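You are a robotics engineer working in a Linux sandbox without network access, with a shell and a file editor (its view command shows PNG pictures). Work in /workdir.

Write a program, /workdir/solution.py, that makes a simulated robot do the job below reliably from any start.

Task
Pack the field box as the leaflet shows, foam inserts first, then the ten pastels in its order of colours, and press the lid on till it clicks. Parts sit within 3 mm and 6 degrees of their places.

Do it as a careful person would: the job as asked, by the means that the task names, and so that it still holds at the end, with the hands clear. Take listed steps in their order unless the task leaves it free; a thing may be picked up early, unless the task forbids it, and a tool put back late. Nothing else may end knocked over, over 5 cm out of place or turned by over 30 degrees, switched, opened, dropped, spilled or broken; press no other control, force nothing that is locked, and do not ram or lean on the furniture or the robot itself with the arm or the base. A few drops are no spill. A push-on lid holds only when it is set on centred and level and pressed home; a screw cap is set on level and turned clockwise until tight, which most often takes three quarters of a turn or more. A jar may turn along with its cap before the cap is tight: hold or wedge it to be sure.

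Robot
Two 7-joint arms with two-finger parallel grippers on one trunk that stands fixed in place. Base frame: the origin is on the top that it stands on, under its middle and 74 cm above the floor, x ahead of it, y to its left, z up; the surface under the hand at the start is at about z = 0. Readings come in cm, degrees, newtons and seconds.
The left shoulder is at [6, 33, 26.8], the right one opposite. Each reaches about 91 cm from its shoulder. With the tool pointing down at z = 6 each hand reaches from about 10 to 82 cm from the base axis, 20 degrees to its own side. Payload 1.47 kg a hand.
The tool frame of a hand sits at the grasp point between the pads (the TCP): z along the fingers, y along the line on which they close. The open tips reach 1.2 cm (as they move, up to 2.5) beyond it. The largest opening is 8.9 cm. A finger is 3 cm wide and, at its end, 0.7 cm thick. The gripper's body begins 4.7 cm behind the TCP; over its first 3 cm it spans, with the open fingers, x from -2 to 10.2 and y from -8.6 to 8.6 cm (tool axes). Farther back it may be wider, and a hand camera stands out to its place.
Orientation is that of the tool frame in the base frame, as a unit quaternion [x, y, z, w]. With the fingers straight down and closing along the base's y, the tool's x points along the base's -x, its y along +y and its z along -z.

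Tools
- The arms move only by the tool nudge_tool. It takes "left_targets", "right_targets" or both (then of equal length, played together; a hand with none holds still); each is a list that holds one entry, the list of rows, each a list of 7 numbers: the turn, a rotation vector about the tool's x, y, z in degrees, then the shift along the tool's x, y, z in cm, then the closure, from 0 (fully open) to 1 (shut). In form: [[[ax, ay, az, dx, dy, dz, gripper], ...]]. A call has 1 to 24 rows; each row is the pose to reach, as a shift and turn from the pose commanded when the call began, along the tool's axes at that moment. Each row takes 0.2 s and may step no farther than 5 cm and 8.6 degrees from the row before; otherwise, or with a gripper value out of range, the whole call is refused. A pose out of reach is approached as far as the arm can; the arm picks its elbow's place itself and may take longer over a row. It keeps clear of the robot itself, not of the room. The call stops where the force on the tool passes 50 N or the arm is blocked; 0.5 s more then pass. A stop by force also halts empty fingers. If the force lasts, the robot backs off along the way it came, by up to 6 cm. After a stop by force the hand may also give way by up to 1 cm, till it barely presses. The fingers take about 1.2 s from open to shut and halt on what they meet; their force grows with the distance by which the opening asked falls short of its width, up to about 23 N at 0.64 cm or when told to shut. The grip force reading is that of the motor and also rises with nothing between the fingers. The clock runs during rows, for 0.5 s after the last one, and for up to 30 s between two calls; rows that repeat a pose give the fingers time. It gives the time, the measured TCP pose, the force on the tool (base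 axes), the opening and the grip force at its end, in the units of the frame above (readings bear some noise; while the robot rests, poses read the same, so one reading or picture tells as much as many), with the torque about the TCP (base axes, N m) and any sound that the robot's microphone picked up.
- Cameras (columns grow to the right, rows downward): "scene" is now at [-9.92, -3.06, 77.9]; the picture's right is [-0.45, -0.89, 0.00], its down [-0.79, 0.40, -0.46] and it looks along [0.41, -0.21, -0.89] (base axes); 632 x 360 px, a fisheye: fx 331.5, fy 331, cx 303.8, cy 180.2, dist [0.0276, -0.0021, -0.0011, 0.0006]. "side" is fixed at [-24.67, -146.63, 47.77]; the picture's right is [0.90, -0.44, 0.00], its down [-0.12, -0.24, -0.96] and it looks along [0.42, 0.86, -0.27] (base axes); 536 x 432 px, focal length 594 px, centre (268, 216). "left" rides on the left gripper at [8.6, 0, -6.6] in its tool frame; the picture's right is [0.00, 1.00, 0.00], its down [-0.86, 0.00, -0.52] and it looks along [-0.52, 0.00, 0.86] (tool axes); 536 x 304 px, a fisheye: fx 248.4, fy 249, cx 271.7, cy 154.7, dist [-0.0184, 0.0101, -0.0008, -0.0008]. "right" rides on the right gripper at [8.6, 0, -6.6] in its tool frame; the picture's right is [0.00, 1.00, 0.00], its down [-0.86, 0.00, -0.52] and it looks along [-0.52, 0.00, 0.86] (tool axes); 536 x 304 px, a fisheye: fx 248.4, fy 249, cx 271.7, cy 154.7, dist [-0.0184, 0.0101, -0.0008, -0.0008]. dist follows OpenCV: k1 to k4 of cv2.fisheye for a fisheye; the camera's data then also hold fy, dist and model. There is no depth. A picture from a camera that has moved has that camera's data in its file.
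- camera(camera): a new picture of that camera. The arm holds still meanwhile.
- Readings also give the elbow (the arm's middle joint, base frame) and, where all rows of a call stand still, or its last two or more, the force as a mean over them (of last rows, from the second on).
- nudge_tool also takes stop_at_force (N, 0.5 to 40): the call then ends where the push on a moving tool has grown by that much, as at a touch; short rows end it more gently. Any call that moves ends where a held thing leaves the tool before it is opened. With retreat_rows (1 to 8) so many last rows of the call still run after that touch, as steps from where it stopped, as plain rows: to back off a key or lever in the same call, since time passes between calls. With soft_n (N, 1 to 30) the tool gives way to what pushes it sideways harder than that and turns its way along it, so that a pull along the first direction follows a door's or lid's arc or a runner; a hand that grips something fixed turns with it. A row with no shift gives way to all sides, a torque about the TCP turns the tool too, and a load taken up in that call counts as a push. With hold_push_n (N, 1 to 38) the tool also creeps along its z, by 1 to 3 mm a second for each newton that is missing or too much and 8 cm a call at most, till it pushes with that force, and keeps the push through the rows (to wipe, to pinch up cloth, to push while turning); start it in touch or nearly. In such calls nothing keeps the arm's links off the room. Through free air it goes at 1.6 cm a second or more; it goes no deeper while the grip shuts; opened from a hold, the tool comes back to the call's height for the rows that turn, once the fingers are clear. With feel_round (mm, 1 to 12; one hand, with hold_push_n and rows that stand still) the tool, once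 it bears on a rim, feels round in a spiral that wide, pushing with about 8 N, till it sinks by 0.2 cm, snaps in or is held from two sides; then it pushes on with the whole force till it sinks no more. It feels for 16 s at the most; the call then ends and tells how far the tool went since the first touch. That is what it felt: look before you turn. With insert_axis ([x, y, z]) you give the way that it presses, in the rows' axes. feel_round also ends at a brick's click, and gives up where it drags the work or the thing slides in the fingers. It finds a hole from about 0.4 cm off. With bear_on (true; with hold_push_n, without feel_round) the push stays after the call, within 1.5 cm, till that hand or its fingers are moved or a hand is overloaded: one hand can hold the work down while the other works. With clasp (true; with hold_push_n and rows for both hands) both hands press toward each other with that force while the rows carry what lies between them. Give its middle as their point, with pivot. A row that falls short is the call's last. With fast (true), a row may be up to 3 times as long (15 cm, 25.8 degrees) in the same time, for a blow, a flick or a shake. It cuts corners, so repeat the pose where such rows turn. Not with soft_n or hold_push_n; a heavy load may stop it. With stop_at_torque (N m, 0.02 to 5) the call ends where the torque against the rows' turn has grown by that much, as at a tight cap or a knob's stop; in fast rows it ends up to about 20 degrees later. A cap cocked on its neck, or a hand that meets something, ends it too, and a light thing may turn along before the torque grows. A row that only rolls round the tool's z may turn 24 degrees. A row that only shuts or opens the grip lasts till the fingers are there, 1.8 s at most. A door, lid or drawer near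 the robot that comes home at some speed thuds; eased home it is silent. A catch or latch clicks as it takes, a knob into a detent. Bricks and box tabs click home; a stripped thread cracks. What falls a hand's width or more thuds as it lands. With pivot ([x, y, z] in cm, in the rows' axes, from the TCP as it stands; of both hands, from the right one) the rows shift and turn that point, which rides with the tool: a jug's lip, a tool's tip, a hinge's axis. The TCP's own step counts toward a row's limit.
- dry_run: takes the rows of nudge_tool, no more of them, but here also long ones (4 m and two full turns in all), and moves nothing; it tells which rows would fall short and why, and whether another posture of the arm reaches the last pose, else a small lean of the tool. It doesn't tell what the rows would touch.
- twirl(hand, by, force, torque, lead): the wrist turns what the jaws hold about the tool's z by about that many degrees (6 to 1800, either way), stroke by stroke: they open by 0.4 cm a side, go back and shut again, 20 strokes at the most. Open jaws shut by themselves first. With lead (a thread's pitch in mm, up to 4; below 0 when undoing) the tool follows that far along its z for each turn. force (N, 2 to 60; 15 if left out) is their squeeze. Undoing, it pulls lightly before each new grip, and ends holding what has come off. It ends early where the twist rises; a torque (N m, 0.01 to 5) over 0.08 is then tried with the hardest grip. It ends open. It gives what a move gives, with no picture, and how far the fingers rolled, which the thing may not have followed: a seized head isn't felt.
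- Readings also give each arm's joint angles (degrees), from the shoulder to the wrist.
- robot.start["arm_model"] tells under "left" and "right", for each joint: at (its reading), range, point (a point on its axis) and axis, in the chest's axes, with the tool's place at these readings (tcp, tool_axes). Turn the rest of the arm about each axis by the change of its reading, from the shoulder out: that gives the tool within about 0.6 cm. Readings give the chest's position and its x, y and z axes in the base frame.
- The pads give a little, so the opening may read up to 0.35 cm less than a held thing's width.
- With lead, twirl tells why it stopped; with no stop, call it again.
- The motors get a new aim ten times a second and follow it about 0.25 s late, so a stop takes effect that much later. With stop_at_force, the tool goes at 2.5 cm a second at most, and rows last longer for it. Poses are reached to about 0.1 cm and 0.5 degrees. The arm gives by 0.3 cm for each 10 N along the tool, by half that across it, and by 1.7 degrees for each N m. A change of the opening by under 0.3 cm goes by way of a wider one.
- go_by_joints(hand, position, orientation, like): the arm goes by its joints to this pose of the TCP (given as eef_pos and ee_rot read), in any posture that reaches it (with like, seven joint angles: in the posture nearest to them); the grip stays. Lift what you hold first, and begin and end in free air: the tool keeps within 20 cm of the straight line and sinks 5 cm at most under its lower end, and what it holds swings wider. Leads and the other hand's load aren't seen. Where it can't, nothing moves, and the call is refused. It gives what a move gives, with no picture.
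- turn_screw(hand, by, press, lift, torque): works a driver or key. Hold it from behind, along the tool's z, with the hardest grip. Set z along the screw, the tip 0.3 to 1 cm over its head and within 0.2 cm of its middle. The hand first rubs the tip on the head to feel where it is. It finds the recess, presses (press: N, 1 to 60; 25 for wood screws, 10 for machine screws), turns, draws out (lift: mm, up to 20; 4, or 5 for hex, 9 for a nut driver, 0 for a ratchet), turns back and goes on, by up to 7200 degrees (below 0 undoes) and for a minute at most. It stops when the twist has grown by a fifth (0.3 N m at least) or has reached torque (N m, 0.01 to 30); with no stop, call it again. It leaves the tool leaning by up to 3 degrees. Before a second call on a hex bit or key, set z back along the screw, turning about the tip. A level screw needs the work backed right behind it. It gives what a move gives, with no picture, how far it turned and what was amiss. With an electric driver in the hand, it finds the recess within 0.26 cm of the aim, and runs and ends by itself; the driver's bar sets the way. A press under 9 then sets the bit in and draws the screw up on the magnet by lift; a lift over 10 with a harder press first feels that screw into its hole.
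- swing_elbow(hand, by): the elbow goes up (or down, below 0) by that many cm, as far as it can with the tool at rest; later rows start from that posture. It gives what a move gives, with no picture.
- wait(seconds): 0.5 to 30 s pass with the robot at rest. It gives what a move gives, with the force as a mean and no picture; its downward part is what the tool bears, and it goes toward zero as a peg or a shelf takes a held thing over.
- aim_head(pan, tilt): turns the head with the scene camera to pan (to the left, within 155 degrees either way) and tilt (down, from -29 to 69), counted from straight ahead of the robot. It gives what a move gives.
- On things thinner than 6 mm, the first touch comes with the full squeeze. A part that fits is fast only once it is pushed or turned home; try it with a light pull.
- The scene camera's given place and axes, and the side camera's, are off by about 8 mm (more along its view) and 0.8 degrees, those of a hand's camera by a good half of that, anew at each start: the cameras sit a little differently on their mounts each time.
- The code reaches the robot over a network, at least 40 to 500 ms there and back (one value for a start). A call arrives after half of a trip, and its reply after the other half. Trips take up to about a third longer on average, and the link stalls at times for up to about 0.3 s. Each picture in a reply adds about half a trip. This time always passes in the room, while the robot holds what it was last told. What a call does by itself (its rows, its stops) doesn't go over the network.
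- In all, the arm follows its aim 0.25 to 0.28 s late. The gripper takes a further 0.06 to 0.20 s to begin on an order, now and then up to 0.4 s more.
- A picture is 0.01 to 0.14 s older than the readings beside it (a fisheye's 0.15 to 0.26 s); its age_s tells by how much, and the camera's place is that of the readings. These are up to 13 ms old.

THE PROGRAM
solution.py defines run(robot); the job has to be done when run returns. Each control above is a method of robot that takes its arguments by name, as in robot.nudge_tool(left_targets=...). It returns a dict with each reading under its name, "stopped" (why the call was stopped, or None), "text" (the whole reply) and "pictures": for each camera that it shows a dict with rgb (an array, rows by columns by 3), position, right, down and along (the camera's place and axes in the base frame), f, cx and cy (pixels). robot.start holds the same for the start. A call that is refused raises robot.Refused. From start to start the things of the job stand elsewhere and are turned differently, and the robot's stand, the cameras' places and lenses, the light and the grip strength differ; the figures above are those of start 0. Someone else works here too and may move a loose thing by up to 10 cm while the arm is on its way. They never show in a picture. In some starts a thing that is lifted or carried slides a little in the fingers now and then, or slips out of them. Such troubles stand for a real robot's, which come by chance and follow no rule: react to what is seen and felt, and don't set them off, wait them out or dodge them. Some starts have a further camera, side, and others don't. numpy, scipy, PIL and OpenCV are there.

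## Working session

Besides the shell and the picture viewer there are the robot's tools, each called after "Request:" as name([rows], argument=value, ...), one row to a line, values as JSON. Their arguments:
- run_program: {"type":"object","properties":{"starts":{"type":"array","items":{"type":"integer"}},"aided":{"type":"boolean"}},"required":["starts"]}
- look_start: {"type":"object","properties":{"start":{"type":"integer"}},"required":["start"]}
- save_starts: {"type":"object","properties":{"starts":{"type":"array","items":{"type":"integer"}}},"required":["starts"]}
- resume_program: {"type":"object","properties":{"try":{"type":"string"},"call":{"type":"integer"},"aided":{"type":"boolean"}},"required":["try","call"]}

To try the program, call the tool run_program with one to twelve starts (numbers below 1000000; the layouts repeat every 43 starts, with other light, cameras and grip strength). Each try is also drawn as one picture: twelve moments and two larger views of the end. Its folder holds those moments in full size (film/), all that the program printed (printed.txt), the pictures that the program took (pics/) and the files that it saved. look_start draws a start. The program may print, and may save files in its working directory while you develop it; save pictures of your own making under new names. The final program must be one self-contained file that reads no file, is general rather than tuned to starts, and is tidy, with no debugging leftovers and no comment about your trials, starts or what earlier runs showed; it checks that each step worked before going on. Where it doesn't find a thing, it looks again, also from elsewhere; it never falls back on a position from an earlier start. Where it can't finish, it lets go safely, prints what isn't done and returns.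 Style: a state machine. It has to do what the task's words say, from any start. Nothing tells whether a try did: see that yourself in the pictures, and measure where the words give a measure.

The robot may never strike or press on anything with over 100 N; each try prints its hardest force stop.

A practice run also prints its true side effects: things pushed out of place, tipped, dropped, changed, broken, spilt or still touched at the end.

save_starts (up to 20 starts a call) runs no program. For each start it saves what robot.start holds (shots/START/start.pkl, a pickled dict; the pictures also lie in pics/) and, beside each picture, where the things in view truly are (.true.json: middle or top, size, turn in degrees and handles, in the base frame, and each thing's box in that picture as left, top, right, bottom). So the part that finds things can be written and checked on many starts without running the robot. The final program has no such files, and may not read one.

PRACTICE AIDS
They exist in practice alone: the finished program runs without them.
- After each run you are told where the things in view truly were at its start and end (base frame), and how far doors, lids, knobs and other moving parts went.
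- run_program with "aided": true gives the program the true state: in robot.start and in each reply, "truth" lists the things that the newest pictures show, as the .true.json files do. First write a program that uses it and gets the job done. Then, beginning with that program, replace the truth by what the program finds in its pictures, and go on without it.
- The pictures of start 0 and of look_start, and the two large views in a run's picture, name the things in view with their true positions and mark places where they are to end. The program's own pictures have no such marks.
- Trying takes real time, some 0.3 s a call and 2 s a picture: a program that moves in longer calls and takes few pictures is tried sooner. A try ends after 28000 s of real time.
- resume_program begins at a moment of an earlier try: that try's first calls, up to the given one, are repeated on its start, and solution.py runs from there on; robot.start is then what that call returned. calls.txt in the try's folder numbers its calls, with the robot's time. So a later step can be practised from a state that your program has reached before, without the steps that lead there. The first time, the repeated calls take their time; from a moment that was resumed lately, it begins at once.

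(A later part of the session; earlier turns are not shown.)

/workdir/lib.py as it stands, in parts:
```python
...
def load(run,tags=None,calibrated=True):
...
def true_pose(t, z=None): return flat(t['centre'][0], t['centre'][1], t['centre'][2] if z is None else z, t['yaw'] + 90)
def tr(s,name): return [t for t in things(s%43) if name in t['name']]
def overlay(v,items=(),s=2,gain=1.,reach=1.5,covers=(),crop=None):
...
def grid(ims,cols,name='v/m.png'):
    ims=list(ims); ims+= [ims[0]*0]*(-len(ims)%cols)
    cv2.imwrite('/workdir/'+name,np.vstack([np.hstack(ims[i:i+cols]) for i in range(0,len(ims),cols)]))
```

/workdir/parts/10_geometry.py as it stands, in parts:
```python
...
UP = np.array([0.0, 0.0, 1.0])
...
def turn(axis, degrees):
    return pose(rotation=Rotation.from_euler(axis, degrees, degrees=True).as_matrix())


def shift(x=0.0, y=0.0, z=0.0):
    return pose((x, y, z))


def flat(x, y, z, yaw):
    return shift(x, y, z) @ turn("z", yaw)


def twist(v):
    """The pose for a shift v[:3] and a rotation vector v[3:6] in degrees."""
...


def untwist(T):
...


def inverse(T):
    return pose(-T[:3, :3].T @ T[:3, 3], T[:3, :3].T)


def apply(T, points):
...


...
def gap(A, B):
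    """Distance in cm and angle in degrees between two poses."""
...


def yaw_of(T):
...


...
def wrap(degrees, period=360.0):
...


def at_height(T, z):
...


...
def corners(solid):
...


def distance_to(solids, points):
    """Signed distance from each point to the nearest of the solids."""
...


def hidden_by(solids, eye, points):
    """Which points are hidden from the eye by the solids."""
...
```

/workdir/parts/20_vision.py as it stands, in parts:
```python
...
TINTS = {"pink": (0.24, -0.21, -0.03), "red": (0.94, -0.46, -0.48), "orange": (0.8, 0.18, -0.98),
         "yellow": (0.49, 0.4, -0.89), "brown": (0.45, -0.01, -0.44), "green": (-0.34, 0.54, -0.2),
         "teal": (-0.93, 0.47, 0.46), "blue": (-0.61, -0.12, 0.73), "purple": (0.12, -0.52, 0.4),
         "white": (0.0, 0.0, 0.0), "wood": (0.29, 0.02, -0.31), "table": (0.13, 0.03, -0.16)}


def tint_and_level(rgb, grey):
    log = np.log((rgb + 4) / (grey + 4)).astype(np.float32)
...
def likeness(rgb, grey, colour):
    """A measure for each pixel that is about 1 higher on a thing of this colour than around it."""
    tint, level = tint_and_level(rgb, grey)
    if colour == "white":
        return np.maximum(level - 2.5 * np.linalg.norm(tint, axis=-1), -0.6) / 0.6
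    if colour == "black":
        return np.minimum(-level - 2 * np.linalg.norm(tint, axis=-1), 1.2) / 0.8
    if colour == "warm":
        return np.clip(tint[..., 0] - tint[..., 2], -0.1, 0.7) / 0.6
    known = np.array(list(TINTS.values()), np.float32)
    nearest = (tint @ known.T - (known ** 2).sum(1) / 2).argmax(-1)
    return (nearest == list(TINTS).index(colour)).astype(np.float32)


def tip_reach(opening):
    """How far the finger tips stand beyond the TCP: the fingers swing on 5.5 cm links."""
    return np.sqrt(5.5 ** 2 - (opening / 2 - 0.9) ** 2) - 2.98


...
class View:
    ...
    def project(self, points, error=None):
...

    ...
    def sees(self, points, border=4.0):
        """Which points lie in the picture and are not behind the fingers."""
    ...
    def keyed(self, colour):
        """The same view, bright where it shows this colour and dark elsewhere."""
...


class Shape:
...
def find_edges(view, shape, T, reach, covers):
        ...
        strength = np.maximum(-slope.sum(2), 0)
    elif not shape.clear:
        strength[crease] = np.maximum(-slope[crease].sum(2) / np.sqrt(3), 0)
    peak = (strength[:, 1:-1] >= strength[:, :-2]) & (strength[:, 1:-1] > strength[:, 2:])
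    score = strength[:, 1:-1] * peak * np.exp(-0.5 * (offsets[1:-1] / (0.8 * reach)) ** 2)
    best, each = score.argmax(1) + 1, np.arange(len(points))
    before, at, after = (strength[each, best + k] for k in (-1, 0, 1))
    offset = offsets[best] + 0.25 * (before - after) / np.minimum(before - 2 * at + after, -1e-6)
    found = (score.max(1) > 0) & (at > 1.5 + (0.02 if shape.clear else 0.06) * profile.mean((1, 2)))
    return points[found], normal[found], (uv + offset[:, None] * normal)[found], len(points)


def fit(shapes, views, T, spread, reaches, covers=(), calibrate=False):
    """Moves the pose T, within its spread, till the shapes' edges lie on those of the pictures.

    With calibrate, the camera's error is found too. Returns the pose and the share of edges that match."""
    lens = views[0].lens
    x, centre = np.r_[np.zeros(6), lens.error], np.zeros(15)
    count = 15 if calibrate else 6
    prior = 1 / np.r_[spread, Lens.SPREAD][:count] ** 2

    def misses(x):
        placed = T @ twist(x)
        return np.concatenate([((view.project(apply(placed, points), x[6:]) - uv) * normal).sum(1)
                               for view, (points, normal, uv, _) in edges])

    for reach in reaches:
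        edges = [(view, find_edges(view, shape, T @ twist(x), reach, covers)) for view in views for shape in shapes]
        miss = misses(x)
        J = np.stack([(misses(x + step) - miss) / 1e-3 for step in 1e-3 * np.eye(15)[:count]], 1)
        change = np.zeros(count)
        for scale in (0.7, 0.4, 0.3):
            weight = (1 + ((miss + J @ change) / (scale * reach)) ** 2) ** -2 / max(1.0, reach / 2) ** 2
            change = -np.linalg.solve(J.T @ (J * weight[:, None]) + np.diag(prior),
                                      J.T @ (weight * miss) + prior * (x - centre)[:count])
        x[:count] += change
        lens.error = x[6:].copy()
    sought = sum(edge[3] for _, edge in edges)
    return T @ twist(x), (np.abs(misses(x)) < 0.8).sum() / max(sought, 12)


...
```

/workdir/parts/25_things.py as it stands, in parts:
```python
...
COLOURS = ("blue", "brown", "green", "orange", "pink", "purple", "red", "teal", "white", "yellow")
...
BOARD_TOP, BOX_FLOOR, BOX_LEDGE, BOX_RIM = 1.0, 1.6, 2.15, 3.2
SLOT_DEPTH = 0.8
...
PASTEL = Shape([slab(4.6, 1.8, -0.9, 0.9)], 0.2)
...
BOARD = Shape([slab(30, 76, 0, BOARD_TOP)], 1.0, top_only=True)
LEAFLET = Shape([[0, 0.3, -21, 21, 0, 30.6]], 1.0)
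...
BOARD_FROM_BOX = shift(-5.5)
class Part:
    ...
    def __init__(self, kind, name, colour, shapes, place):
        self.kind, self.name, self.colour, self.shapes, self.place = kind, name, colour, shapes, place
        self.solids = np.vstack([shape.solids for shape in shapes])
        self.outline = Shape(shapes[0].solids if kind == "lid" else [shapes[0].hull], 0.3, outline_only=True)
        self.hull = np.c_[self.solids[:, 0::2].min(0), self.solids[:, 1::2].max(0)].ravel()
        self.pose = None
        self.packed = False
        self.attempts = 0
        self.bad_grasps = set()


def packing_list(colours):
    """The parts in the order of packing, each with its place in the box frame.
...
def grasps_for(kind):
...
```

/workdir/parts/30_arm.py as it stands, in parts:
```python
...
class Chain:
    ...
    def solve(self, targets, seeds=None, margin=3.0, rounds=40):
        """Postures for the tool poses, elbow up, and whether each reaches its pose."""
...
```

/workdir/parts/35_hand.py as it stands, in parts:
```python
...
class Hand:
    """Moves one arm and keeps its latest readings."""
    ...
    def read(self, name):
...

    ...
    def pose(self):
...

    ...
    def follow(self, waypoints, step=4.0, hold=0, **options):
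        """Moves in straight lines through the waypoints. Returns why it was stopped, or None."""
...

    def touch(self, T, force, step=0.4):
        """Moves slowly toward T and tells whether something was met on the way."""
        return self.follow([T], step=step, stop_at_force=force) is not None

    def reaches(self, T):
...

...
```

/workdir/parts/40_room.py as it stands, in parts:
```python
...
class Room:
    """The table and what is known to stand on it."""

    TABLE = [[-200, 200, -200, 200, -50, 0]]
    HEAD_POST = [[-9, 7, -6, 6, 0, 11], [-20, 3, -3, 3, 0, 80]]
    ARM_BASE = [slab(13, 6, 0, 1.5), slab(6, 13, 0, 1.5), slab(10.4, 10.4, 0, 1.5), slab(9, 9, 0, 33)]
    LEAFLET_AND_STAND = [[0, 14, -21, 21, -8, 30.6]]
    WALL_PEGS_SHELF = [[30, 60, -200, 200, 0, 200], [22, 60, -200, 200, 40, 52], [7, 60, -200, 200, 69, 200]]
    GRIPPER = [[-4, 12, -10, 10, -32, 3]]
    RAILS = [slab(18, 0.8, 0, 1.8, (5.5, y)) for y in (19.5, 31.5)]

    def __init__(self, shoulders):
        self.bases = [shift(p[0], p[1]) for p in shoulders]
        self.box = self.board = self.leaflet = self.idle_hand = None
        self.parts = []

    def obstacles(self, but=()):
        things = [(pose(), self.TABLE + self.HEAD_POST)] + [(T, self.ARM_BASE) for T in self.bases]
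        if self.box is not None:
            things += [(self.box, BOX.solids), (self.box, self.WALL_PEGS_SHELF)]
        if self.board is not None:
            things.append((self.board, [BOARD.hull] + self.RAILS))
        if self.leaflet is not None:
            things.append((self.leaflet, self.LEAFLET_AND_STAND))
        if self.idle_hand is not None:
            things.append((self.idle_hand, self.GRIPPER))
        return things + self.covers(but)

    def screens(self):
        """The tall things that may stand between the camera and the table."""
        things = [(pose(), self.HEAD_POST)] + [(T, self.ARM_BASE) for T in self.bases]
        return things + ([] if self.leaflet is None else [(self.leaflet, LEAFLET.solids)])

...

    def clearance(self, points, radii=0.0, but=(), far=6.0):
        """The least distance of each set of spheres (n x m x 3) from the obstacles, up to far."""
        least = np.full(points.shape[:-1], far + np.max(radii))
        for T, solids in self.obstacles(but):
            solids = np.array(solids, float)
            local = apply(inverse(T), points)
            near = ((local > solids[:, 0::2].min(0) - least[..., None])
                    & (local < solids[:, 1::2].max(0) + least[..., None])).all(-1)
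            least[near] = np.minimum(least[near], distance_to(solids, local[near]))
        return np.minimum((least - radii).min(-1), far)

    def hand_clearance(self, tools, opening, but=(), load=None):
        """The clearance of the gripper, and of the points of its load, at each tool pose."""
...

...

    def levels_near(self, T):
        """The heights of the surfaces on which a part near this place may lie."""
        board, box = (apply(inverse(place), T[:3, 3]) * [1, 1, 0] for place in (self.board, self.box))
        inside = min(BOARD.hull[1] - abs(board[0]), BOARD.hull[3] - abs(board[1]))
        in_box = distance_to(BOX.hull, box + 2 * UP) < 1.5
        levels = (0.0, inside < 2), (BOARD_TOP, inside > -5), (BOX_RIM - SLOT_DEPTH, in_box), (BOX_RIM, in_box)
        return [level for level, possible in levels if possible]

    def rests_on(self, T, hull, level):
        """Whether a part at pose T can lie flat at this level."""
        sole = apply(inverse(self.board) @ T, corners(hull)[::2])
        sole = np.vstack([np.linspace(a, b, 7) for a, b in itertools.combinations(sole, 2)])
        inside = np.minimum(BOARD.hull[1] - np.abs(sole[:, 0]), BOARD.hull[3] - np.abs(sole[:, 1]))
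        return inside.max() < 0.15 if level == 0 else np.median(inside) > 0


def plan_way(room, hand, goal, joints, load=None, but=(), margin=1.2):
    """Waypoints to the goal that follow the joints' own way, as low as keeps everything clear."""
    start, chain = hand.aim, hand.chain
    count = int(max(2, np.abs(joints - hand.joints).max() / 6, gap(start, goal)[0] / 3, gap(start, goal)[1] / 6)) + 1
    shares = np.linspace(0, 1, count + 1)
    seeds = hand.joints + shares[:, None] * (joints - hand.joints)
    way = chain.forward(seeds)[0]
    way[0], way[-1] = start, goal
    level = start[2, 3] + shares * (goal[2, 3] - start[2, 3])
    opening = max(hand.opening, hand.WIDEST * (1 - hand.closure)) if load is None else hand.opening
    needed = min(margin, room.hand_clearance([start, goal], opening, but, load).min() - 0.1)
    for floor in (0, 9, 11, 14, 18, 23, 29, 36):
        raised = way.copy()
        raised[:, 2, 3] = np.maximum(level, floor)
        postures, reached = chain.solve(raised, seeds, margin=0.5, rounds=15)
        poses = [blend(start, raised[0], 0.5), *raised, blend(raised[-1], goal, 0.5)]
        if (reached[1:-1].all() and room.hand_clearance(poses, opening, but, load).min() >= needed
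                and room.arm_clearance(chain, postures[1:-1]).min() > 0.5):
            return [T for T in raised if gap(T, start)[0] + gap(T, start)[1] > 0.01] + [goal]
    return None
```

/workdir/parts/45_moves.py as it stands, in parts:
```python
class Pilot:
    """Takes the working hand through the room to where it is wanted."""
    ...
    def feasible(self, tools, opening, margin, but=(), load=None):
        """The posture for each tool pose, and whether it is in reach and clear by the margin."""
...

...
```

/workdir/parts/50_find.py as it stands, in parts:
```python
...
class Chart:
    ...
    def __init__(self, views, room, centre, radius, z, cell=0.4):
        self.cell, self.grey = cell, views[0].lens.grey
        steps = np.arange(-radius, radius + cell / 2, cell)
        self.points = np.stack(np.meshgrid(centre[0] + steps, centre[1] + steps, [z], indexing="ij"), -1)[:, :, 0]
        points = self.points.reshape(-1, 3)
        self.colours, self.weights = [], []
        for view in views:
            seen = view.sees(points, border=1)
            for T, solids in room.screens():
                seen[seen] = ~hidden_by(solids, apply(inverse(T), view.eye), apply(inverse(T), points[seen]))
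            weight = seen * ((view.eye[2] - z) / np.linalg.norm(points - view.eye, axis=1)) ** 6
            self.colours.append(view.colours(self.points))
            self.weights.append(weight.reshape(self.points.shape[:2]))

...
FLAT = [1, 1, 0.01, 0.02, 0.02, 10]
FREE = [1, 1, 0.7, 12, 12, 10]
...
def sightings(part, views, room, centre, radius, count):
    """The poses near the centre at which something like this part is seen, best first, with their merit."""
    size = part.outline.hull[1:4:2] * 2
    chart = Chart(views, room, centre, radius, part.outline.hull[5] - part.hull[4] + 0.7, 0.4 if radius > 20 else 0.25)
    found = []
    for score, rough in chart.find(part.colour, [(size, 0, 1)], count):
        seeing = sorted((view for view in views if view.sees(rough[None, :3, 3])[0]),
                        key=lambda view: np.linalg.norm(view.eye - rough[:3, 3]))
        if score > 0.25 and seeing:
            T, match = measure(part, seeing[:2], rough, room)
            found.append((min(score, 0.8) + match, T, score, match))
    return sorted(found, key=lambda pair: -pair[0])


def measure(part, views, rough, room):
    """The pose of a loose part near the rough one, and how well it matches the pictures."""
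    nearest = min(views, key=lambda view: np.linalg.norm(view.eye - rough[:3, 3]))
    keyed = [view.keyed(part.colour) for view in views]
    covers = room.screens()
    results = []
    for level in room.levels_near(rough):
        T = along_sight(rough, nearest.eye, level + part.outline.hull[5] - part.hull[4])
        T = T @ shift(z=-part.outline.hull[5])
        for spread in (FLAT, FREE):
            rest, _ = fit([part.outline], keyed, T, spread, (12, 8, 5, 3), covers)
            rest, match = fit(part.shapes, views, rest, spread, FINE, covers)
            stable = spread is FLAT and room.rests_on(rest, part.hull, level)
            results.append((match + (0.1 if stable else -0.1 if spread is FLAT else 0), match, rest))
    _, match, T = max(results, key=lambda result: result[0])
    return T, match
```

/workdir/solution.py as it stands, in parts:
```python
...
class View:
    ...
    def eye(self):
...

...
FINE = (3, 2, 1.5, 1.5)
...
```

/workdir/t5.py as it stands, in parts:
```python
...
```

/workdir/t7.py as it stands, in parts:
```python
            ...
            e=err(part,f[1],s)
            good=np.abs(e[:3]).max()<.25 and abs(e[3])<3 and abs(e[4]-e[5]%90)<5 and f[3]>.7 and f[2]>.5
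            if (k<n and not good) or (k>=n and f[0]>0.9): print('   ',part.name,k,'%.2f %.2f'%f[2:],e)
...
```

View /workdir/v/m.png

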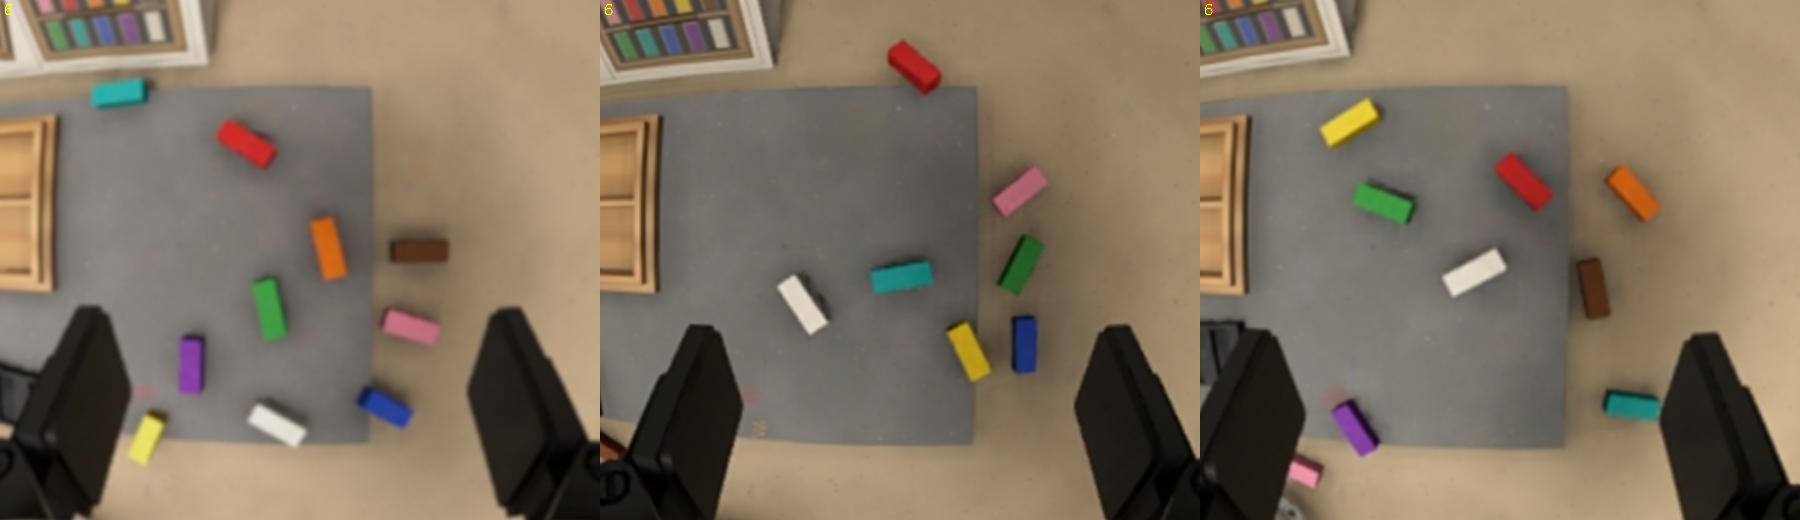

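```bash
cd /workdir && python3 - <<'E'
p='/workdir/parts/20_vision.py'
s=open(p).read()
s=s.replace('''"table": (0.13, 0.03, -0.16)}
''','''"table": (0.13, 0.03, -0.16)}
OVEREXPOSED = dict(TINTS, yellow=(0.24, 0.26, -0.5), orange=(0.48, 0.1, -0.58), pink=(0.17, -0.14, -0.03),
                   brown=(9, 9, 9))
''')
a=s.index("    known = np.array(list(TINTS"); b=s.index("def tip_reach")
s=s[:a]+'''    known = np.array([*TINTS.values(), *OVEREXPOSED.values()], np.float32)
    nearness = tint @ known.T - (known ** 2).sum(1) / 2
    bright = rgb.max(-1) > 185
    nearness[~bright, len(TINTS):] = nearness[bright, list(TINTS).index("brown")] = -9
    return (nearness.argmax(-1) % len(TINTS) == list(TINTS).index(colour)).astype(np.float32)


'''+s[b:]
s=s.replace('''    found = (score.max(1) > 0) & (at > 1.5 + (0.02 if shape.clear else 0.06) * profile.mean((1, 2)))
''','''    least = 20 if shape.outline_only else 1.5 + (0.02 if shape.clear else 0.06) * profile.mean((1, 2))
    found = (score.max(1) > 0) & (at > least)
''')
s=s.replace("(np.abs(misses(x)) < 0.8).sum()","(np.abs(misses(x)) < 0.55 * reaches[-1]).sum()")
open(p,'w').write(s)
p='/workdir/parts/40_room.py'
s=open(p).read()
s=s.replace('''        return things + ([] if self.leaflet is None else [(self.leaflet, LEAFLET.solids)])''','''        if self.leaflet is not None:
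            things += [(self.leaflet, LEAFLET.solids), (self.box, self.WALL_PEGS_SHELF[:1])]
        return things''')
s=s.replace('''        levels = (0.0, inside < 2), (BOARD_TOP, inside > -5), (BOX_RIM - SLOT_DEPTH, in_box), (BOX_RIM, in_box)
''','''        at_rails = distance_to(self.RAILS, board + UP) < 7
        levels = ((0.0, inside < 2), (BOARD_TOP, inside > -5), (self.RAILS[0][5], at_rails),
                  (BOX_RIM - SLOT_DEPTH, in_box), (BOX_RIM, in_box))
''')
open(p,'w').write(s)
p='/workdir/parts/50_find.py'
s=open(p).read()
s=s.replace('''            T, match = measure(part, seeing[:2], rough, room)
            found.append((min(score, 0.8) + match, T, score, match))''','''            T, match, outline = measure(part, seeing[:2], rough, room)
            found.append((outline + match, T, outline, match))''')
s=s.replace("rest, _ = fit([part.outline], keyed, T, spread, (12, 8, 5, 3), covers)","rest, outline = fit([part.outline], keyed, T, spread, (12, 8, 5, 3.5), covers)")
s=s.replace("0), match, rest))","0), match, rest, outline))").replace("    _, match, T = max(results","    _, match, T, outline = max(results").replace("    return T, match\n","    return T, match, outline\n")
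open(p,'w').write(s)
E
sed -i 's/f\[2\]>.5/f[2]>.7/; s/<5 and f/<13 and f/; s/<.25 and/<.45 and/' t7.py; python3 t5.py 2>&1 | head -0; python3 t7.py
```

```text
10 ok
    white pastel 1 0.84 0.56 [ 17.81  50.6   -1.   -25.93   0.     0.  ]
    white pastel 2 0.74 0.47 [ 18.3   36.16  -1.   -26.71   0.     0.  ]
   t 26
14 ok
    brown pastel 0 0.46 0.98 [ 0.04 -0.05  0.   -0.88  0.    0.  ]
    teal pastel 0 0.66 0.98 [-0.02 -0.09 -0.   -1.22  0.    0.  ]
    white pastel 1 0.81 0.61 [-24.91  53.86   0.    83.71   0.     0.  ]
    white pastel 2 0.75 0.52 [-16.13  44.34   0.91  85.61   5.29   0.  ]
    lid 0 0.70 0.69 [ 0.07 -0.06 -0.05 -0.4   0.    0.  ]
   t 27
41 ok
    front foam insert 2 0.44 0.62 [ -6.42  -6.29  -0.8  -88.1    0.     5.  ]
    brown pastel 0 0.53 0.89 [ 0.05 -0.02 -0.   -1.02  0.    0.  ]
    white pastel 1 0.88 0.61 [35.65 47.89  0.    8.92  0.   90.  ]
    white pastel 2 0.67 0.59 [35.55 41.96  0.    7.39  0.   90.  ]
    lid 0 0.84 0.66 [-0.21  0.25  0.05 -0.86  0.    4.  ]
    lid 1 0.54 0.43 [-12.43 -38.17  -1.37 -70.96   3.41   4.  ]
   t 24
2 ok
    front foam insert 2 0.71 0.79 [-26.23 -19.04  -0.6   14.85   0.     6.  ]
    red pastel 0 0.68 1.00 [ 0.07  0.03 -0.   -0.19  0.    0.  ]
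    brown pastel 0 0.56 1.00 [ 0.02 -0.02 -0.   -0.11  0.    0.  ]
    white pastel 1 0.85 0.44 [ 20.93  54.66  -1.   -25.51   0.     0.  ]
    white pastel 2 0.43 0.63 [-29.74  77.75  -1.    43.04   0.     0.  ]
    lid 0 0.72 0.63 [-0.09 -0.37  0.35 -0.87  0.    3.  ]
   t 26
27 ok
    brown pastel 0 0.43 1.00 [ 0.09 -0.   -0.    0.42  0.    0.  ]
    white pastel 0 0.69 0.88 [ 0.06  0.1  -0.   -0.45  0.    0.  ]
    white pastel 1 0.86 0.54 [ -6.13  39.9   -1.   -54.51   0.     0.  ]
    white pastel 2 0.45 0.74 [-49.6    1.43  -1.   -12.38   0.     0.  ]
    lid 0 0.68 0.71 [-0.01  0.11 -0.05  0.11  0.    0.  ]
   t 22
33 ok
    red pastel 0 0.86 0.97 [ 0.16 -0.17 -0.08  0.39 18.35  0.  ]
    orange pastel 0 0.40 0.99 [-0.03 -0.02 -0.   -0.1   0.    0.  ]
    brown pastel 0 0.68 1.00 [ 0.13 -0.12 -0.39 -0.32 11.36  0.  ]
    white pastel 1 0.75 0.76 [31.43 27.99 -1.   31.87  0.    0.  ]
    white pastel 2 0.90 0.44 [31.86 45.53 -1.   28.54  0.    0.  ]
    lid 0 0.69 0.72 [ 0.04 -0.11 -0.05 -0.26  0.    0.  ]
   t 25
12 ok
    white pastel 1 0.83 0.44 [20.66 42.75 -1.   55.09  0.    0.  ]
    white pastel 2 0.52 0.71 [-30.23  71.77  -1.   -59.3    0.     0.  ]
    lid 1 0.54 0.54 [  7.85 -27.65  -1.69 -88.72  12.63   3.  ]
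   t 25
```

```bash
cd /workdir && cat > t8.py <<'E'
exec(open('lib.py').read())
CAL=pickle.load(open('cal.pkl','rb')); ims=[]
def crop(v,p,items,key=None,h=30,s=4):
    u=v.project(p); w=v if key is None else v.keyed(key)
    im=cv2.copyMakeBorder(overlay(w,items,s),h*s,h*s,h*s,h*s,0)
    u=np.clip(u,0,[535,303]); return im[int(u[1]*s):int(u[1]*s)+2*h*s,int(u[0]*s):int(u[0]*s)+2*h*s]
if __name__=='__main__':
  for run,s,c,ks in [('009_start33',33,'white',(1,2)),('009_start12',12,'white',(1,2)),('009_start27',27,'brown',(0,)),('009_start33',33,'orange',(0,)),('009_start33',33,'red',(0,))]:
    V=load(run,None,False); room=Room([[6,33],[6,-33]]); room.box,room.leaflet,V[0].lens.error,V[0].lens.grey=CAL[s]
    room.board=room.box@BOARD_FROM_BOX
    part=[p for p in packing_list(COLOURS) if p.colour==c][0]
    F=sightings(part,V[6:],room,apply(room.box,[-8,-8,0]),56,3)
    for k in ks:
        T=F[k][1]; v=min([v for v in V[6:] if v.sees(T[None,:3,3])[0]],key=lambda v:np.linalg.norm(v.eye-T[:3,3]))
        ims.append(np.vstack([crop(v,T[:3,3],[(PASTEL,T)]),crop(v,T[:3,3],[],c)]))
  grid(ims,7)
E
python3 t8.py
```

```text
(no output)
```

View /workdir/v/m.png

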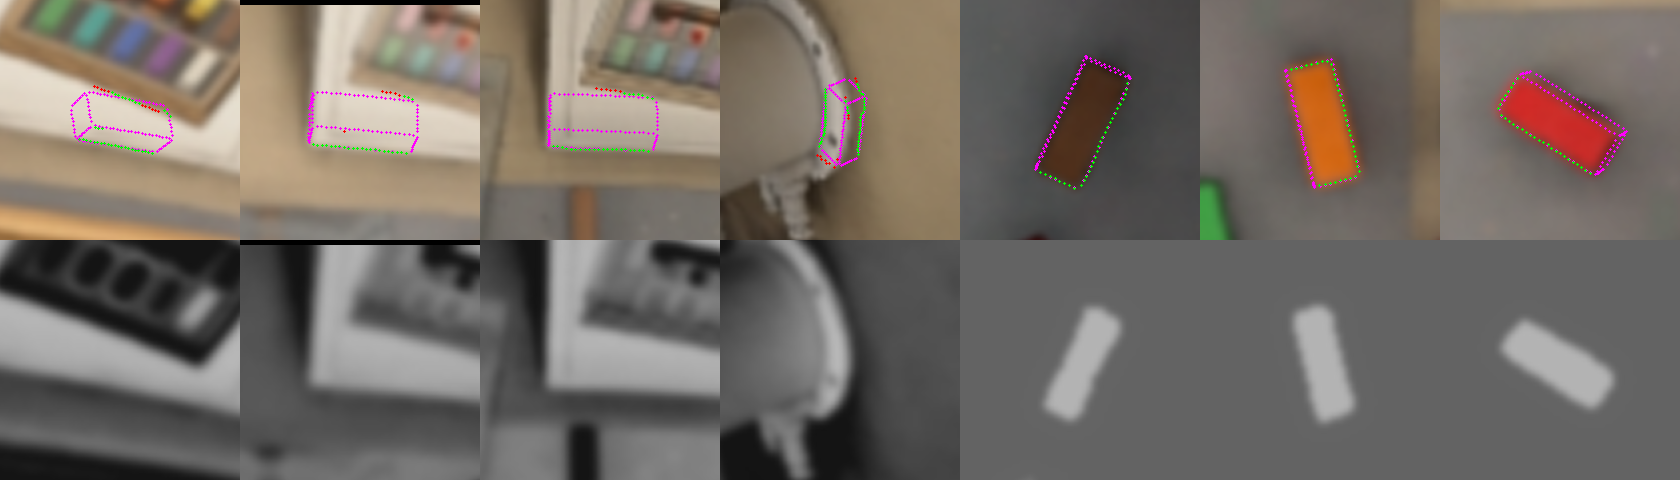

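```bash
cd /workdir && python3 - <<'E'
p='/workdir/parts/40_room.py'
s=open(p).read()
s=s.replace('''            things += [(self.leaflet, LEAFLET.solids), (self.box, self.WALL_PEGS_SHELF[:1])]''','''            things += [(self.leaflet, self.LEAFLET_AND_STAND), (self.box, self.WALL_PEGS_SHELF[:1] + self.OFF_TABLE)]''')
s=s.replace('''    GRIPPER =''','''    OFF_TABLE = [[-200, -45, -200, 200, -1, 0.1], [-200, 200, -200, -70, -1, 0.1], [-200, 200, 60, 200, -1, 0.1]]
    GRIPPER =''')
s=s.replace("LEAFLET_AND_STAND = [[0, 14, -21, 21, -8, 30.6]]","LEAFLET_AND_STAND = [[0, 12, -21.3, 21.3, -1, 30.6]]")
a=s.index("    def rests_on"); b=s.index("def plan_way")
s=s[:a]+'''    def support(self, T, hull, level):
        """How a part at pose T would lie flat at this level: 2 squarely, 1 overhanging, 0 not at all."""
        sole = apply(inverse(self.board) @ T, corners(hull)[::2])
        sole = np.vstack([np.linspace(a, b, 7) for a, b in itertools.combinations(sole, 2)])
        inside = np.minimum(BOARD.hull[1] - np.abs(sole[:, 0]), BOARD.hull[3] - np.abs(sole[:, 1]))
        if level > BOARD_TOP or distance_to(self.RAILS, sole * [1, 1, 0] + UP).min() < 1:
            return 1
        if level == 0:
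            return 2 if inside.max() < -0.4 else int(inside.max() < 0.15)
        return 2 if np.median(inside) > 0.8 else int(np.median(inside) > -0.1)


'''+s[b:]
open(p,'w').write(s)
p='/workdir/parts/50_find.py'
s=open(p).read()
s=s.replace('''            for T, solids in room.screens():
                seen[seen] = ~hidden_by(solids, apply(inverse(T), view.eye), apply(inverse(T), points[seen]))
''','''            ground = view.eye + (points - view.eye) * view.eye[2] / (view.eye[2] - z)
            for T, solids in room.screens():
                seen[seen] = ~hidden_by(solids, apply(inverse(T), view.eye), apply(inverse(T), ground[seen]))
''')
s=s.replace('''            T, match, outline = measure(part, seeing[:2], rough, room)
            found.append((outline + match, T, outline, match))''','''            T, match = measure(part, seeing[:2], rough, room)
            found.append((min(score, 0.7) + match, T, score, match))''')
a=s.index("        for spread in (FLAT, FREE):")
s=s[:a]+'''        for spread in (FLAT, FREE):
            rest, _ = fit([part.outline], keyed, T, spread, (12, 8, 5), covers)
            rest, match = fit(part.shapes, views, rest, spread, (4,) + FINE, covers)
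            favour = (-0.1, 0.06, 0.2)[room.support(rest, part.hull, level)] if spread is FLAT else 0
            results.append((match + favour, match, rest))
    _, match, T = max(results, key=lambda result: result[0])
    return T, match
'''
open(p,'w').write(s)
E
python3 t6.py >/dev/null; sed -i 's/f\[2\]>.7/f[2]>.5/; s/<13 and f/<6 and f/; s/<.45 and/<.3 and/' t7.py; python3 t7.py
```

```text
10 ok
    white pastel 1 0.61 0.56 [ -3.26  24.69  -0.   -27.65   0.     0.  ]
    white pastel 2 0.54 0.43 [ -3.2   29.06   0.   -27.6    0.     0.  ]
   t 24
14 ok
    front foam insert 2 0.66 0.41 [-1.39  9.58 -0.38 83.09 18.22  0.  ]
    red pastel 0 0.83 0.91 [-0.1  -0.07  0.2   1.33  7.3  90.  ]
    white pastel 1 0.65 0.39 [-42.37  44.01   1.    84.94   0.     0.  ]
    lid 0 0.79 0.68 [ 0.07 -0.06 -0.05 -0.39  0.    0.  ]
   t 24
41 ok
    white pastel 1 0.53 0.54 [ 3.46 44.12  1.    8.7   0.   90.  ]
    lid 0 0.90 0.66 [-0.21  0.25  0.05 -0.9   0.    4.  ]
    lid 1 0.40 0.53 [-12.29 -38.44  -2.1  -71.51   2.23   4.  ]
   t 26
2 ok
    yellow pastel 0 0.90 1.00 [0.04 0.16 0.36 0.6  6.08 0.  ]
    white pastel 1 0.58 0.46 [ -0.26  32.18  -0.   -21.64   0.     0.  ]
    white pastel 2 0.54 0.43 [ 16.69  29.33  -1.46 -24.29   9.5    0.  ]
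    lid 0 0.76 0.74 [-0.14 -0.56  0.33 -0.41  4.21  3.  ]
   t 27
27 ok
    white pastel 1 0.71 0.46 [-21.05  29.97   0.13 -53.55  17.19   0.  ]
   t 26
33 ok
    red pastel 0 0.87 0.98 [ 0.12 -0.1  -0.14  0.81 10.69  0.  ]
    brown pastel 0 0.64 1.00 [ 0.1  -0.11 -0.4  -0.23  7.97  0.  ]
    blue pastel 0 0.83 0.99 [-0.1  -0.16 -0.35 -1.71 14.66 17.  ]
   t 27
12 ok
    front foam insert 2 0.58 0.32 [ 17.33 -42.36  -0.   -81.78   0.     0.  ]
    white pastel 1 0.55 0.49 [ 14.4   45.47   0.   -31.78   0.     0.  ]
   t 29
```

```bash
cd /workdir && python3 - <<'E'
p='/workdir/parts/50_find.py'
s=open(p).read()
s=s.replace('''    """The poses near the centre at which something like this part is seen, best first, with their merit."""''','''    """The poses near the centre at which a part like this is seen, the best first."""''')
s=s.replace('''            found.append((min(score, 0.7) + match, T, score, match))
    return sorted(found, key=lambda pair: -pair[0])''','''            found.append((min(score, 0.7) + match, T))
    return [T for merit, T in sorted(found, key=lambda pair: -pair[0]) if merit > 1.2]''')
open(p,'w').write(s)

p='/workdir/parts/35_hand.py'
s=open(p).read()
s=s.replace('''    def touch(self''','''    def settle(self, T):
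        """Comes to T as exactly as the joints' play allows."""
        self.follow([T], step=1.0)
        for _ in range(6):
            miss = T[:3, 3] - self.pose[:3, 3]
            if np.abs(miss[:2]).max() < 0.04 and gap(T, self.pose)[1] < 0.25:
                break
            self.follow([self.aim @ twist(0.6 * untwist(inverse(self.pose) @ T))])

    def press(self, force, seconds, **options):
        """Pushes straight down with this force."""
        return self.follow([], hold=int(seconds / 0.2), hold_push_n=force,
                           insert_axis=(-UP @ self.aim[:3, :3]).tolist(), **options)

    def touch(self''')
open(p,'w').write(s)

p='/workdir/parts/25_things.py'
s=open(p).read()
s=s.replace('''        self.packed = False
''','''        self.packed = False
        self.entry = {"insert": BOX_RIM - BOX_FLOOR, "pastel": SLOT_DEPTH, "lid": BOX_RIM - BOX_LEDGE}[kind]
''')
open(p,'w').write(s)
E
cat > parts/55_plan.py <<'E'

# ---------------------------------------------------------------------------
# Choosing grasps and places
# ---------------------------------------------------------------------------

HOVER = 8.0


def strain(chain, joints):
    """A cost that grows as a posture nears the limits of the joints or the stretched arm."""
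    room = np.minimum(joints - chain.low, chain.high - joints)
    return (np.maximum(0, 1 - room / 20) ** 2).sum(1) * 4 + np.maximum(0, 45 - joints[:, 3]) / 15


def packing_pose(pilot, part, held, opening):
    """Of the part's two poses in its place, the one that the hand reaches best with this hold, or None."""
    poses = [pilot.room.place_of(part) @ turn("z", yaw) for yaw in (0, 180)]
    tools = [shift(z=0.3) @ T @ inverse(held) for T in poses]
    joints, good = pilot.feasible(tools, opening, 0.05, but=pilot.room.around(part))
    cost = strain(pilot.hand.chain, joints) + np.abs(joints[:, 6]) / 200 + 99 * ~good
    return poses[cost.argmin()] if good.any() else None


def choose_grasp(pilot, part):
    """The best grasp of the part where it lies, or None."""
    grasps = [grasp for grasp in GRASPS[part.kind] if grasp not in part.bad_grasps]
    tools = np.array([part.pose @ grasp.tool for grasp in grasps])
    joints, good = pilot.hand.chain.solve(tools)
    cost = np.array([grasp.cost + 12 * (not grasp.direct) for grasp in grasps]) + strain(pilot.hand.chain, joints)
    best = np.inf, None
    for index in sorted(np.flatnonzero(good), key=lambda index: cost[index]):
        if cost[index] > best[0]:
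            break
        grasp, approach = grasps[index], [tools[index] @ shift(z=-back) for back in (0, 1.5, 3, 5, HOVER)]
        clearance = pilot.room.hand_clearance(approach, grasp.opening, but=[part]).min()
        total = cost[index] + 12 * max(0, 0.5 - clearance)
        if (clearance > 0.12 and total < best[0]
                and pilot.feasible(approach[::4], grasp.opening, 0, but=[part])[1].all()
                and (not grasp.direct or packing_pose(pilot, part, inverse(grasp.tool), grasp.width + 0.6) is not None)):
            best = total, grasp
    return best[1]


def free_spot(pilot, part, held, opening):
    """A pose on flat, free ground from which the part is easy to take anew, or None."""
    room, hand = pilot.room, pilot.hand
    hull = part.hull
    sole = np.array(list(itertools.product(np.arange(hull[0] - 0.3, hull[1] + 1, 1.0),
                                           np.arange(hull[2] - 0.3, hull[3] + 1, 1.0), [hull[4] + 0.9])))
    spots = []
    for x, y, yaw in itertools.product(np.arange(-30, 8, 3), np.arange(-48, 31, 3), range(0, 360, 30)):
        T = room.box @ flat(x, y, 0, yaw)
        if 27 < np.linalg.norm(T[:2, 3] - hand.chain.shoulder[:2]) < 62:
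            spots.append(T)
    spots.sort(key=lambda T: np.linalg.norm(T[:2, 3] - hand.pose[:2, 3])
               + abs(wrap(yaw_of(T @ inverse(held)) - yaw_of(hand.pose))) / 10)
    for margin in (3.0, 1.8, 0.8):
        for T in spots:
            level = room.flat_level(T, hull)
            if level is None:
                continue
            T = at_height(T, level - hull[4])
            if room.clearance(apply(T, sole)[None], but=[part], ground=False)[0] > margin:
                tools = [shift(z=z) @ T @ inverse(held) for z in (0.3, 5)]
                joints, good = pilot.feasible(tools, opening, 0.1, but=[part])
                if good.all() and strain(hand.chain, joints).max() < 1:
                    return T
    return None
E
python3 - <<'E'
p='/workdir/parts/25_things.py'
s=open(p).read()
s+='''

GRASPS = {kind: grasps_for(kind) for kind in ("insert", "pastel", "lid")}
'''
open(p,'w').write(s)
p='/workdir/parts/40_room.py'
s=open(p).read()
s=s.replace('''    def obstacles(self, but=()):
        things = [(pose(), self.TABLE + self.HEAD_POST)] + [(T, self.ARM_BASE) for T in self.bases]''','''    def obstacles(self, but, ground):
        things = [(pose(), self.HEAD_POST)] + [(T, self.ARM_BASE) for T in self.bases] + [(pose(), self.TABLE)] * ground''')
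s=s.replace("things.append((self.board, [BOARD.hull] + self.RAILS))","things += [(self.board, self.RAILS)] + [(self.board, BOARD.solids)] * ground")
s=s.replace("def clearance(self, points, radii=0.0, but=(), far=6.0):","def clearance(self, points, radii=0.0, but=(), ground=True, far=6.0):").replace("in self.obstacles(but):","in self.obstacles(but, ground):")
s=s.replace('''    def levels_near(''','''    def holder_of(self, part):
        """The packed insert in which a pastel belongs."""
        if part.kind == "pastel":
            return next((p for p in self.parts if p.kind == "insert" and p.packed
                         and p.place[0, 3] == part.place[0, 3]), None)
        return None

    def around(self, part):
        return [part]

    def place_of(self, part):
        """Where the part is to end; a pastel's place goes with its insert."""
        holder = self.holder_of(part)
        if holder is None:
            return self.box @ part.place
        yaw = yaw_of(self.box) + wrap(yaw_of(holder.pose) - yaw_of(self.box), 180)
        return flat(*holder.pose[:2, 3], holder.place[2, 3], yaw) @ inverse(holder.place) @ part.place

    def flat_level(self, T, hull):
        """The height of the ground under a part at pose T, or None where it would cross the board's edge."""
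        sole = apply(inverse(self.board) @ T, np.linspace(corners(hull)[[0, 2, 6, 4]], corners(hull)[[2, 6, 4, 0]], 7))
        inside = np.minimum(BOARD.hull[1] - np.abs(sole[..., 0]), BOARD.hull[3] - np.abs(sole[..., 1]))
        return BOARD_TOP if inside.min() > 0.3 else 0.0 if inside.max() < -2 else None

    def levels_near(''')
open(p,'w').write(s)
E
cat > t9.py <<'E'
exec(open('lib.py').read())
import sys
ORDER='pink red orange yellow brown green teal blue purple white'.split()
class R: pass
def setup(s):
    r=R(); r.start=pickle.load(open(f'shots/{s}/start.pkl','rb')); hand=Hand(r,'right')
    room=Room([[6,33],[6,-33]]); pilot=Pilot(hand,room)
    room.box=true_pose(tr(s,'field box')[0],0); room.board=room.box@BOARD_FROM_BOX
    room.leaflet=true_pose(tr(s,'leaflet')[0],0)@shift(-9.65)@turn('y',30)@shift(-.25,0,.55)
    room.parts=packing_list(ORDER); foams=tr(s,'foam')
    for i,p in enumerate(room.parts):
        c=foams[i:i+1] if i<2 else tr(s,p.colour if p.kind=='pastel' else 'lid')
        if not c: continue
        t=c[0]; T=true_pose(t); tilt=min(t['tilt']%90,90-t['tilt']%90)
        if tilt>1:
            b=apply(inverse(room.board),T[:3,3]); out=np.array([np.sign(b[0]),0,0]) if 15-abs(b[0])<38-abs(b[1]) else np.array([0,np.sign(b[1]),0])
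            ax=np.cross(UP,room.board[:3,:3]@out); T=pose(T[:3,3],Rotation.from_rotvec(ax*tilt,degrees=True).as_matrix()@T[:3,:3])
        p.pose=T@shift(z=-(p.hull[4]+p.hull[5])/2)
    return pilot
if __name__=='__main__':
  n=0;t0=time.time()
  for s in range(int(sys.argv[1]),43,2):
    pilot=setup(s); room=pilot.room; out=[]
    for p in room.parts:
        if p.pose is None: out.append('?'+p.name); continue
        g=choose_grasp(pilot,p); r=np.linalg.norm(p.pose[:2,3]-[6,-33])
        if g is None: out.append(f'NONE {p.name} r{r:.0f}')
        elif not g.direct:
            tool=p.pose@g.tool; pilot.hand.reply=dict(right_eef_pos=tool[:3,3],right_ee_rot=Rotation.from_matrix(tool[:3,:3]).as_quat())
            T=free_spot(pilot,p,inverse(g.tool),g.opening); g2=None
            if T is not None: p.pose=T; g2=choose_grasp(pilot,p)
            out.append(f'{p.colour} r{r:.0f}'+('' if g2 is not None and g2.direct else ' NOSPOT' if T is None else ' NOREGRASP'))
        p.pose=room.place_of(p); p.packed=True
    if out: print(s,'; '.join(out))
  print(time.time()-t0)
E
(python3 t9.py 0 > o0.txt 2>&1 & python3 t9.py 1 > o1.txt 2>&1; wait); cat o0.txt o1.txt
```

```text
2 black r14
4 yellow r15; teal r16
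6 blue r19; white r15
8 pink r16; red r17
10 pink r10
12 orange r15
14 pink r86; red r80
16 blue r15 NOSPOT
18 pink r15
20 blue r80
24 purple r15
26 teal r12 NOSPOT
32 teal r16; purple r16
34 red r20; yellow r17
38 pink r15
42 orange r17
460.74809646606445
3 brown r14; blue r16
5 yellow r15
7 purple r18
11 black r20; yellow r13
13 orange r14
19 orange r14
23 pink r16; yellow r20
25 blue r13
29 black r17
31 black r19
35 pink r14; blue r17
37 red r13; blue r18
39 black r18
41 black r12; purple r14
139.45641040802002
```

```bash
cd /workdir && python3 - <<'E'
p='/workdir/parts/55_plan.py'
s=open(p).read()
a=s.index("def free_spot")
s=s[:a]+'''def free_spot(pilot, part, held, opening):
    """A pose on flat, free ground from which the part is easy to take anew, or None."""
    room, hand, hull = pilot.room, pilot.hand, part.hull
    spots = []
    for x, y, yaw in itertools.product(np.arange(-30, 8, 3), np.arange(-48, 31, 3), range(0, 360, 30)):
        T = room.box @ flat(x, y, 0, yaw)
        level = room.flat_level(T, hull) if 27 < np.linalg.norm(T[:2, 3] - hand.chain.shoulder[:2]) < 62 else None
        if level is not None:
            spots.append(at_height(T, level - hull[4]))
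    spots = np.array(spots)
    sole = list(itertools.product(np.linspace(*hull[0:2], 5), np.linspace(*hull[2:4], int(hull[3]) + 2), [hull[4] + 1]))
    space = room.clearance(np.array([apply(T, sole) for T in spots]), but=[part], ground=False)
    tools = spots @ inverse(held)
    cost = (np.linalg.norm(spots[:, :2, 3] - hand.pose[:2, 3], axis=1) + 15 * np.maximum(0, 3.5 - space)
            + [abs(wrap(yaw_of(tool) - yaw_of(hand.pose))) / 10 for tool in tools])
    best = [index for index in cost.argsort() if space[index] > 1.0][:400]
    if not best:
        return None
    joints, good = pilot.feasible(shift(z=0.4) @ tools[best], opening, 0.1, but=[part])
    good &= pilot.feasible(shift(z=5) @ tools[best], opening, 0.1, but=[part])[1]
    return spots[best][np.argmin(cost[best] + 10 * strain(hand.chain, joints) + 999 * ~good)] if good.any() else None
'''
open(p,'w').write(s)
E
cat > t10.py <<'E'
exec(open('t9.py').read().split("if __name__")[0])
for s,c in((16,'blue'),(26,'teal'),(10,'pink'),(41,'black'),(14,'pink')):
    pilot=setup(s); p=[p for p in pilot.room.parts if p.colour==c][-1]; g=choose_grasp(pilot,p); tool=p.pose@g.tool
    pilot.hand.reply=dict(right_eef_pos=tool[:3,3],right_ee_rot=Rotation.from_matrix(tool[:3,:3]).as_quat())
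    t0=time.time(); T=free_spot(pilot,p,inverse(g.tool),g.opening)
    print(s,tr(s,c if c!='black' else 'foam')[-1]['tilt'],tool[:3,3],tool[:3,2],g.width,g.cost,pilot.hand.chain.solve(tool)[0],None if T is None else T[:3,3],time.time()-t0)
E
python3 t10.py
```

```text
16 19 [ 14.46 -22.22   3.34] [ 0.9  -0.05 -0.44] 1.8 3.0 [[ 37.9  -24.37 111.51 177.16 -14.3   49.96 158.82]] [22.8 -7.   1.9] 1.9622564315795898
26 25 [ 18.59 -28.85   4.75] [-0.57  0.05 -0.82] 1.8 5.8 [[  7.85 -13.1   -0.32 166.73   7.83  61.04   3.96]] None 1.9050233364105225
10 0 [ 15.08 -39.48   3.01] [-0.66  0.25 -0.71] 4.6 4.5 [[-115.05   -6.15   89.94  162.39    1.66   62.51  172.  ]] [ 22.8 -55.    1.9] 1.7780077457427979
41 5 [ 15.55 -24.05   3.88] [-0.64  0.02 -0.77] 5.6 3.0 [[ 20.87  -8.16  -0.42 166.42  16.48  60.53   9.22]] None 1.3721721172332764
14 0 [ 89.22 -47.14   2.86] [ 0.64 -0.58 -0.5 ] 1.8 4.0 [[ -0.47  79.28 -13.58  42.54 -67.72  26.61  99.14]] [ 67.73 -35.53   1.9 ] 1.4748620986938477
```

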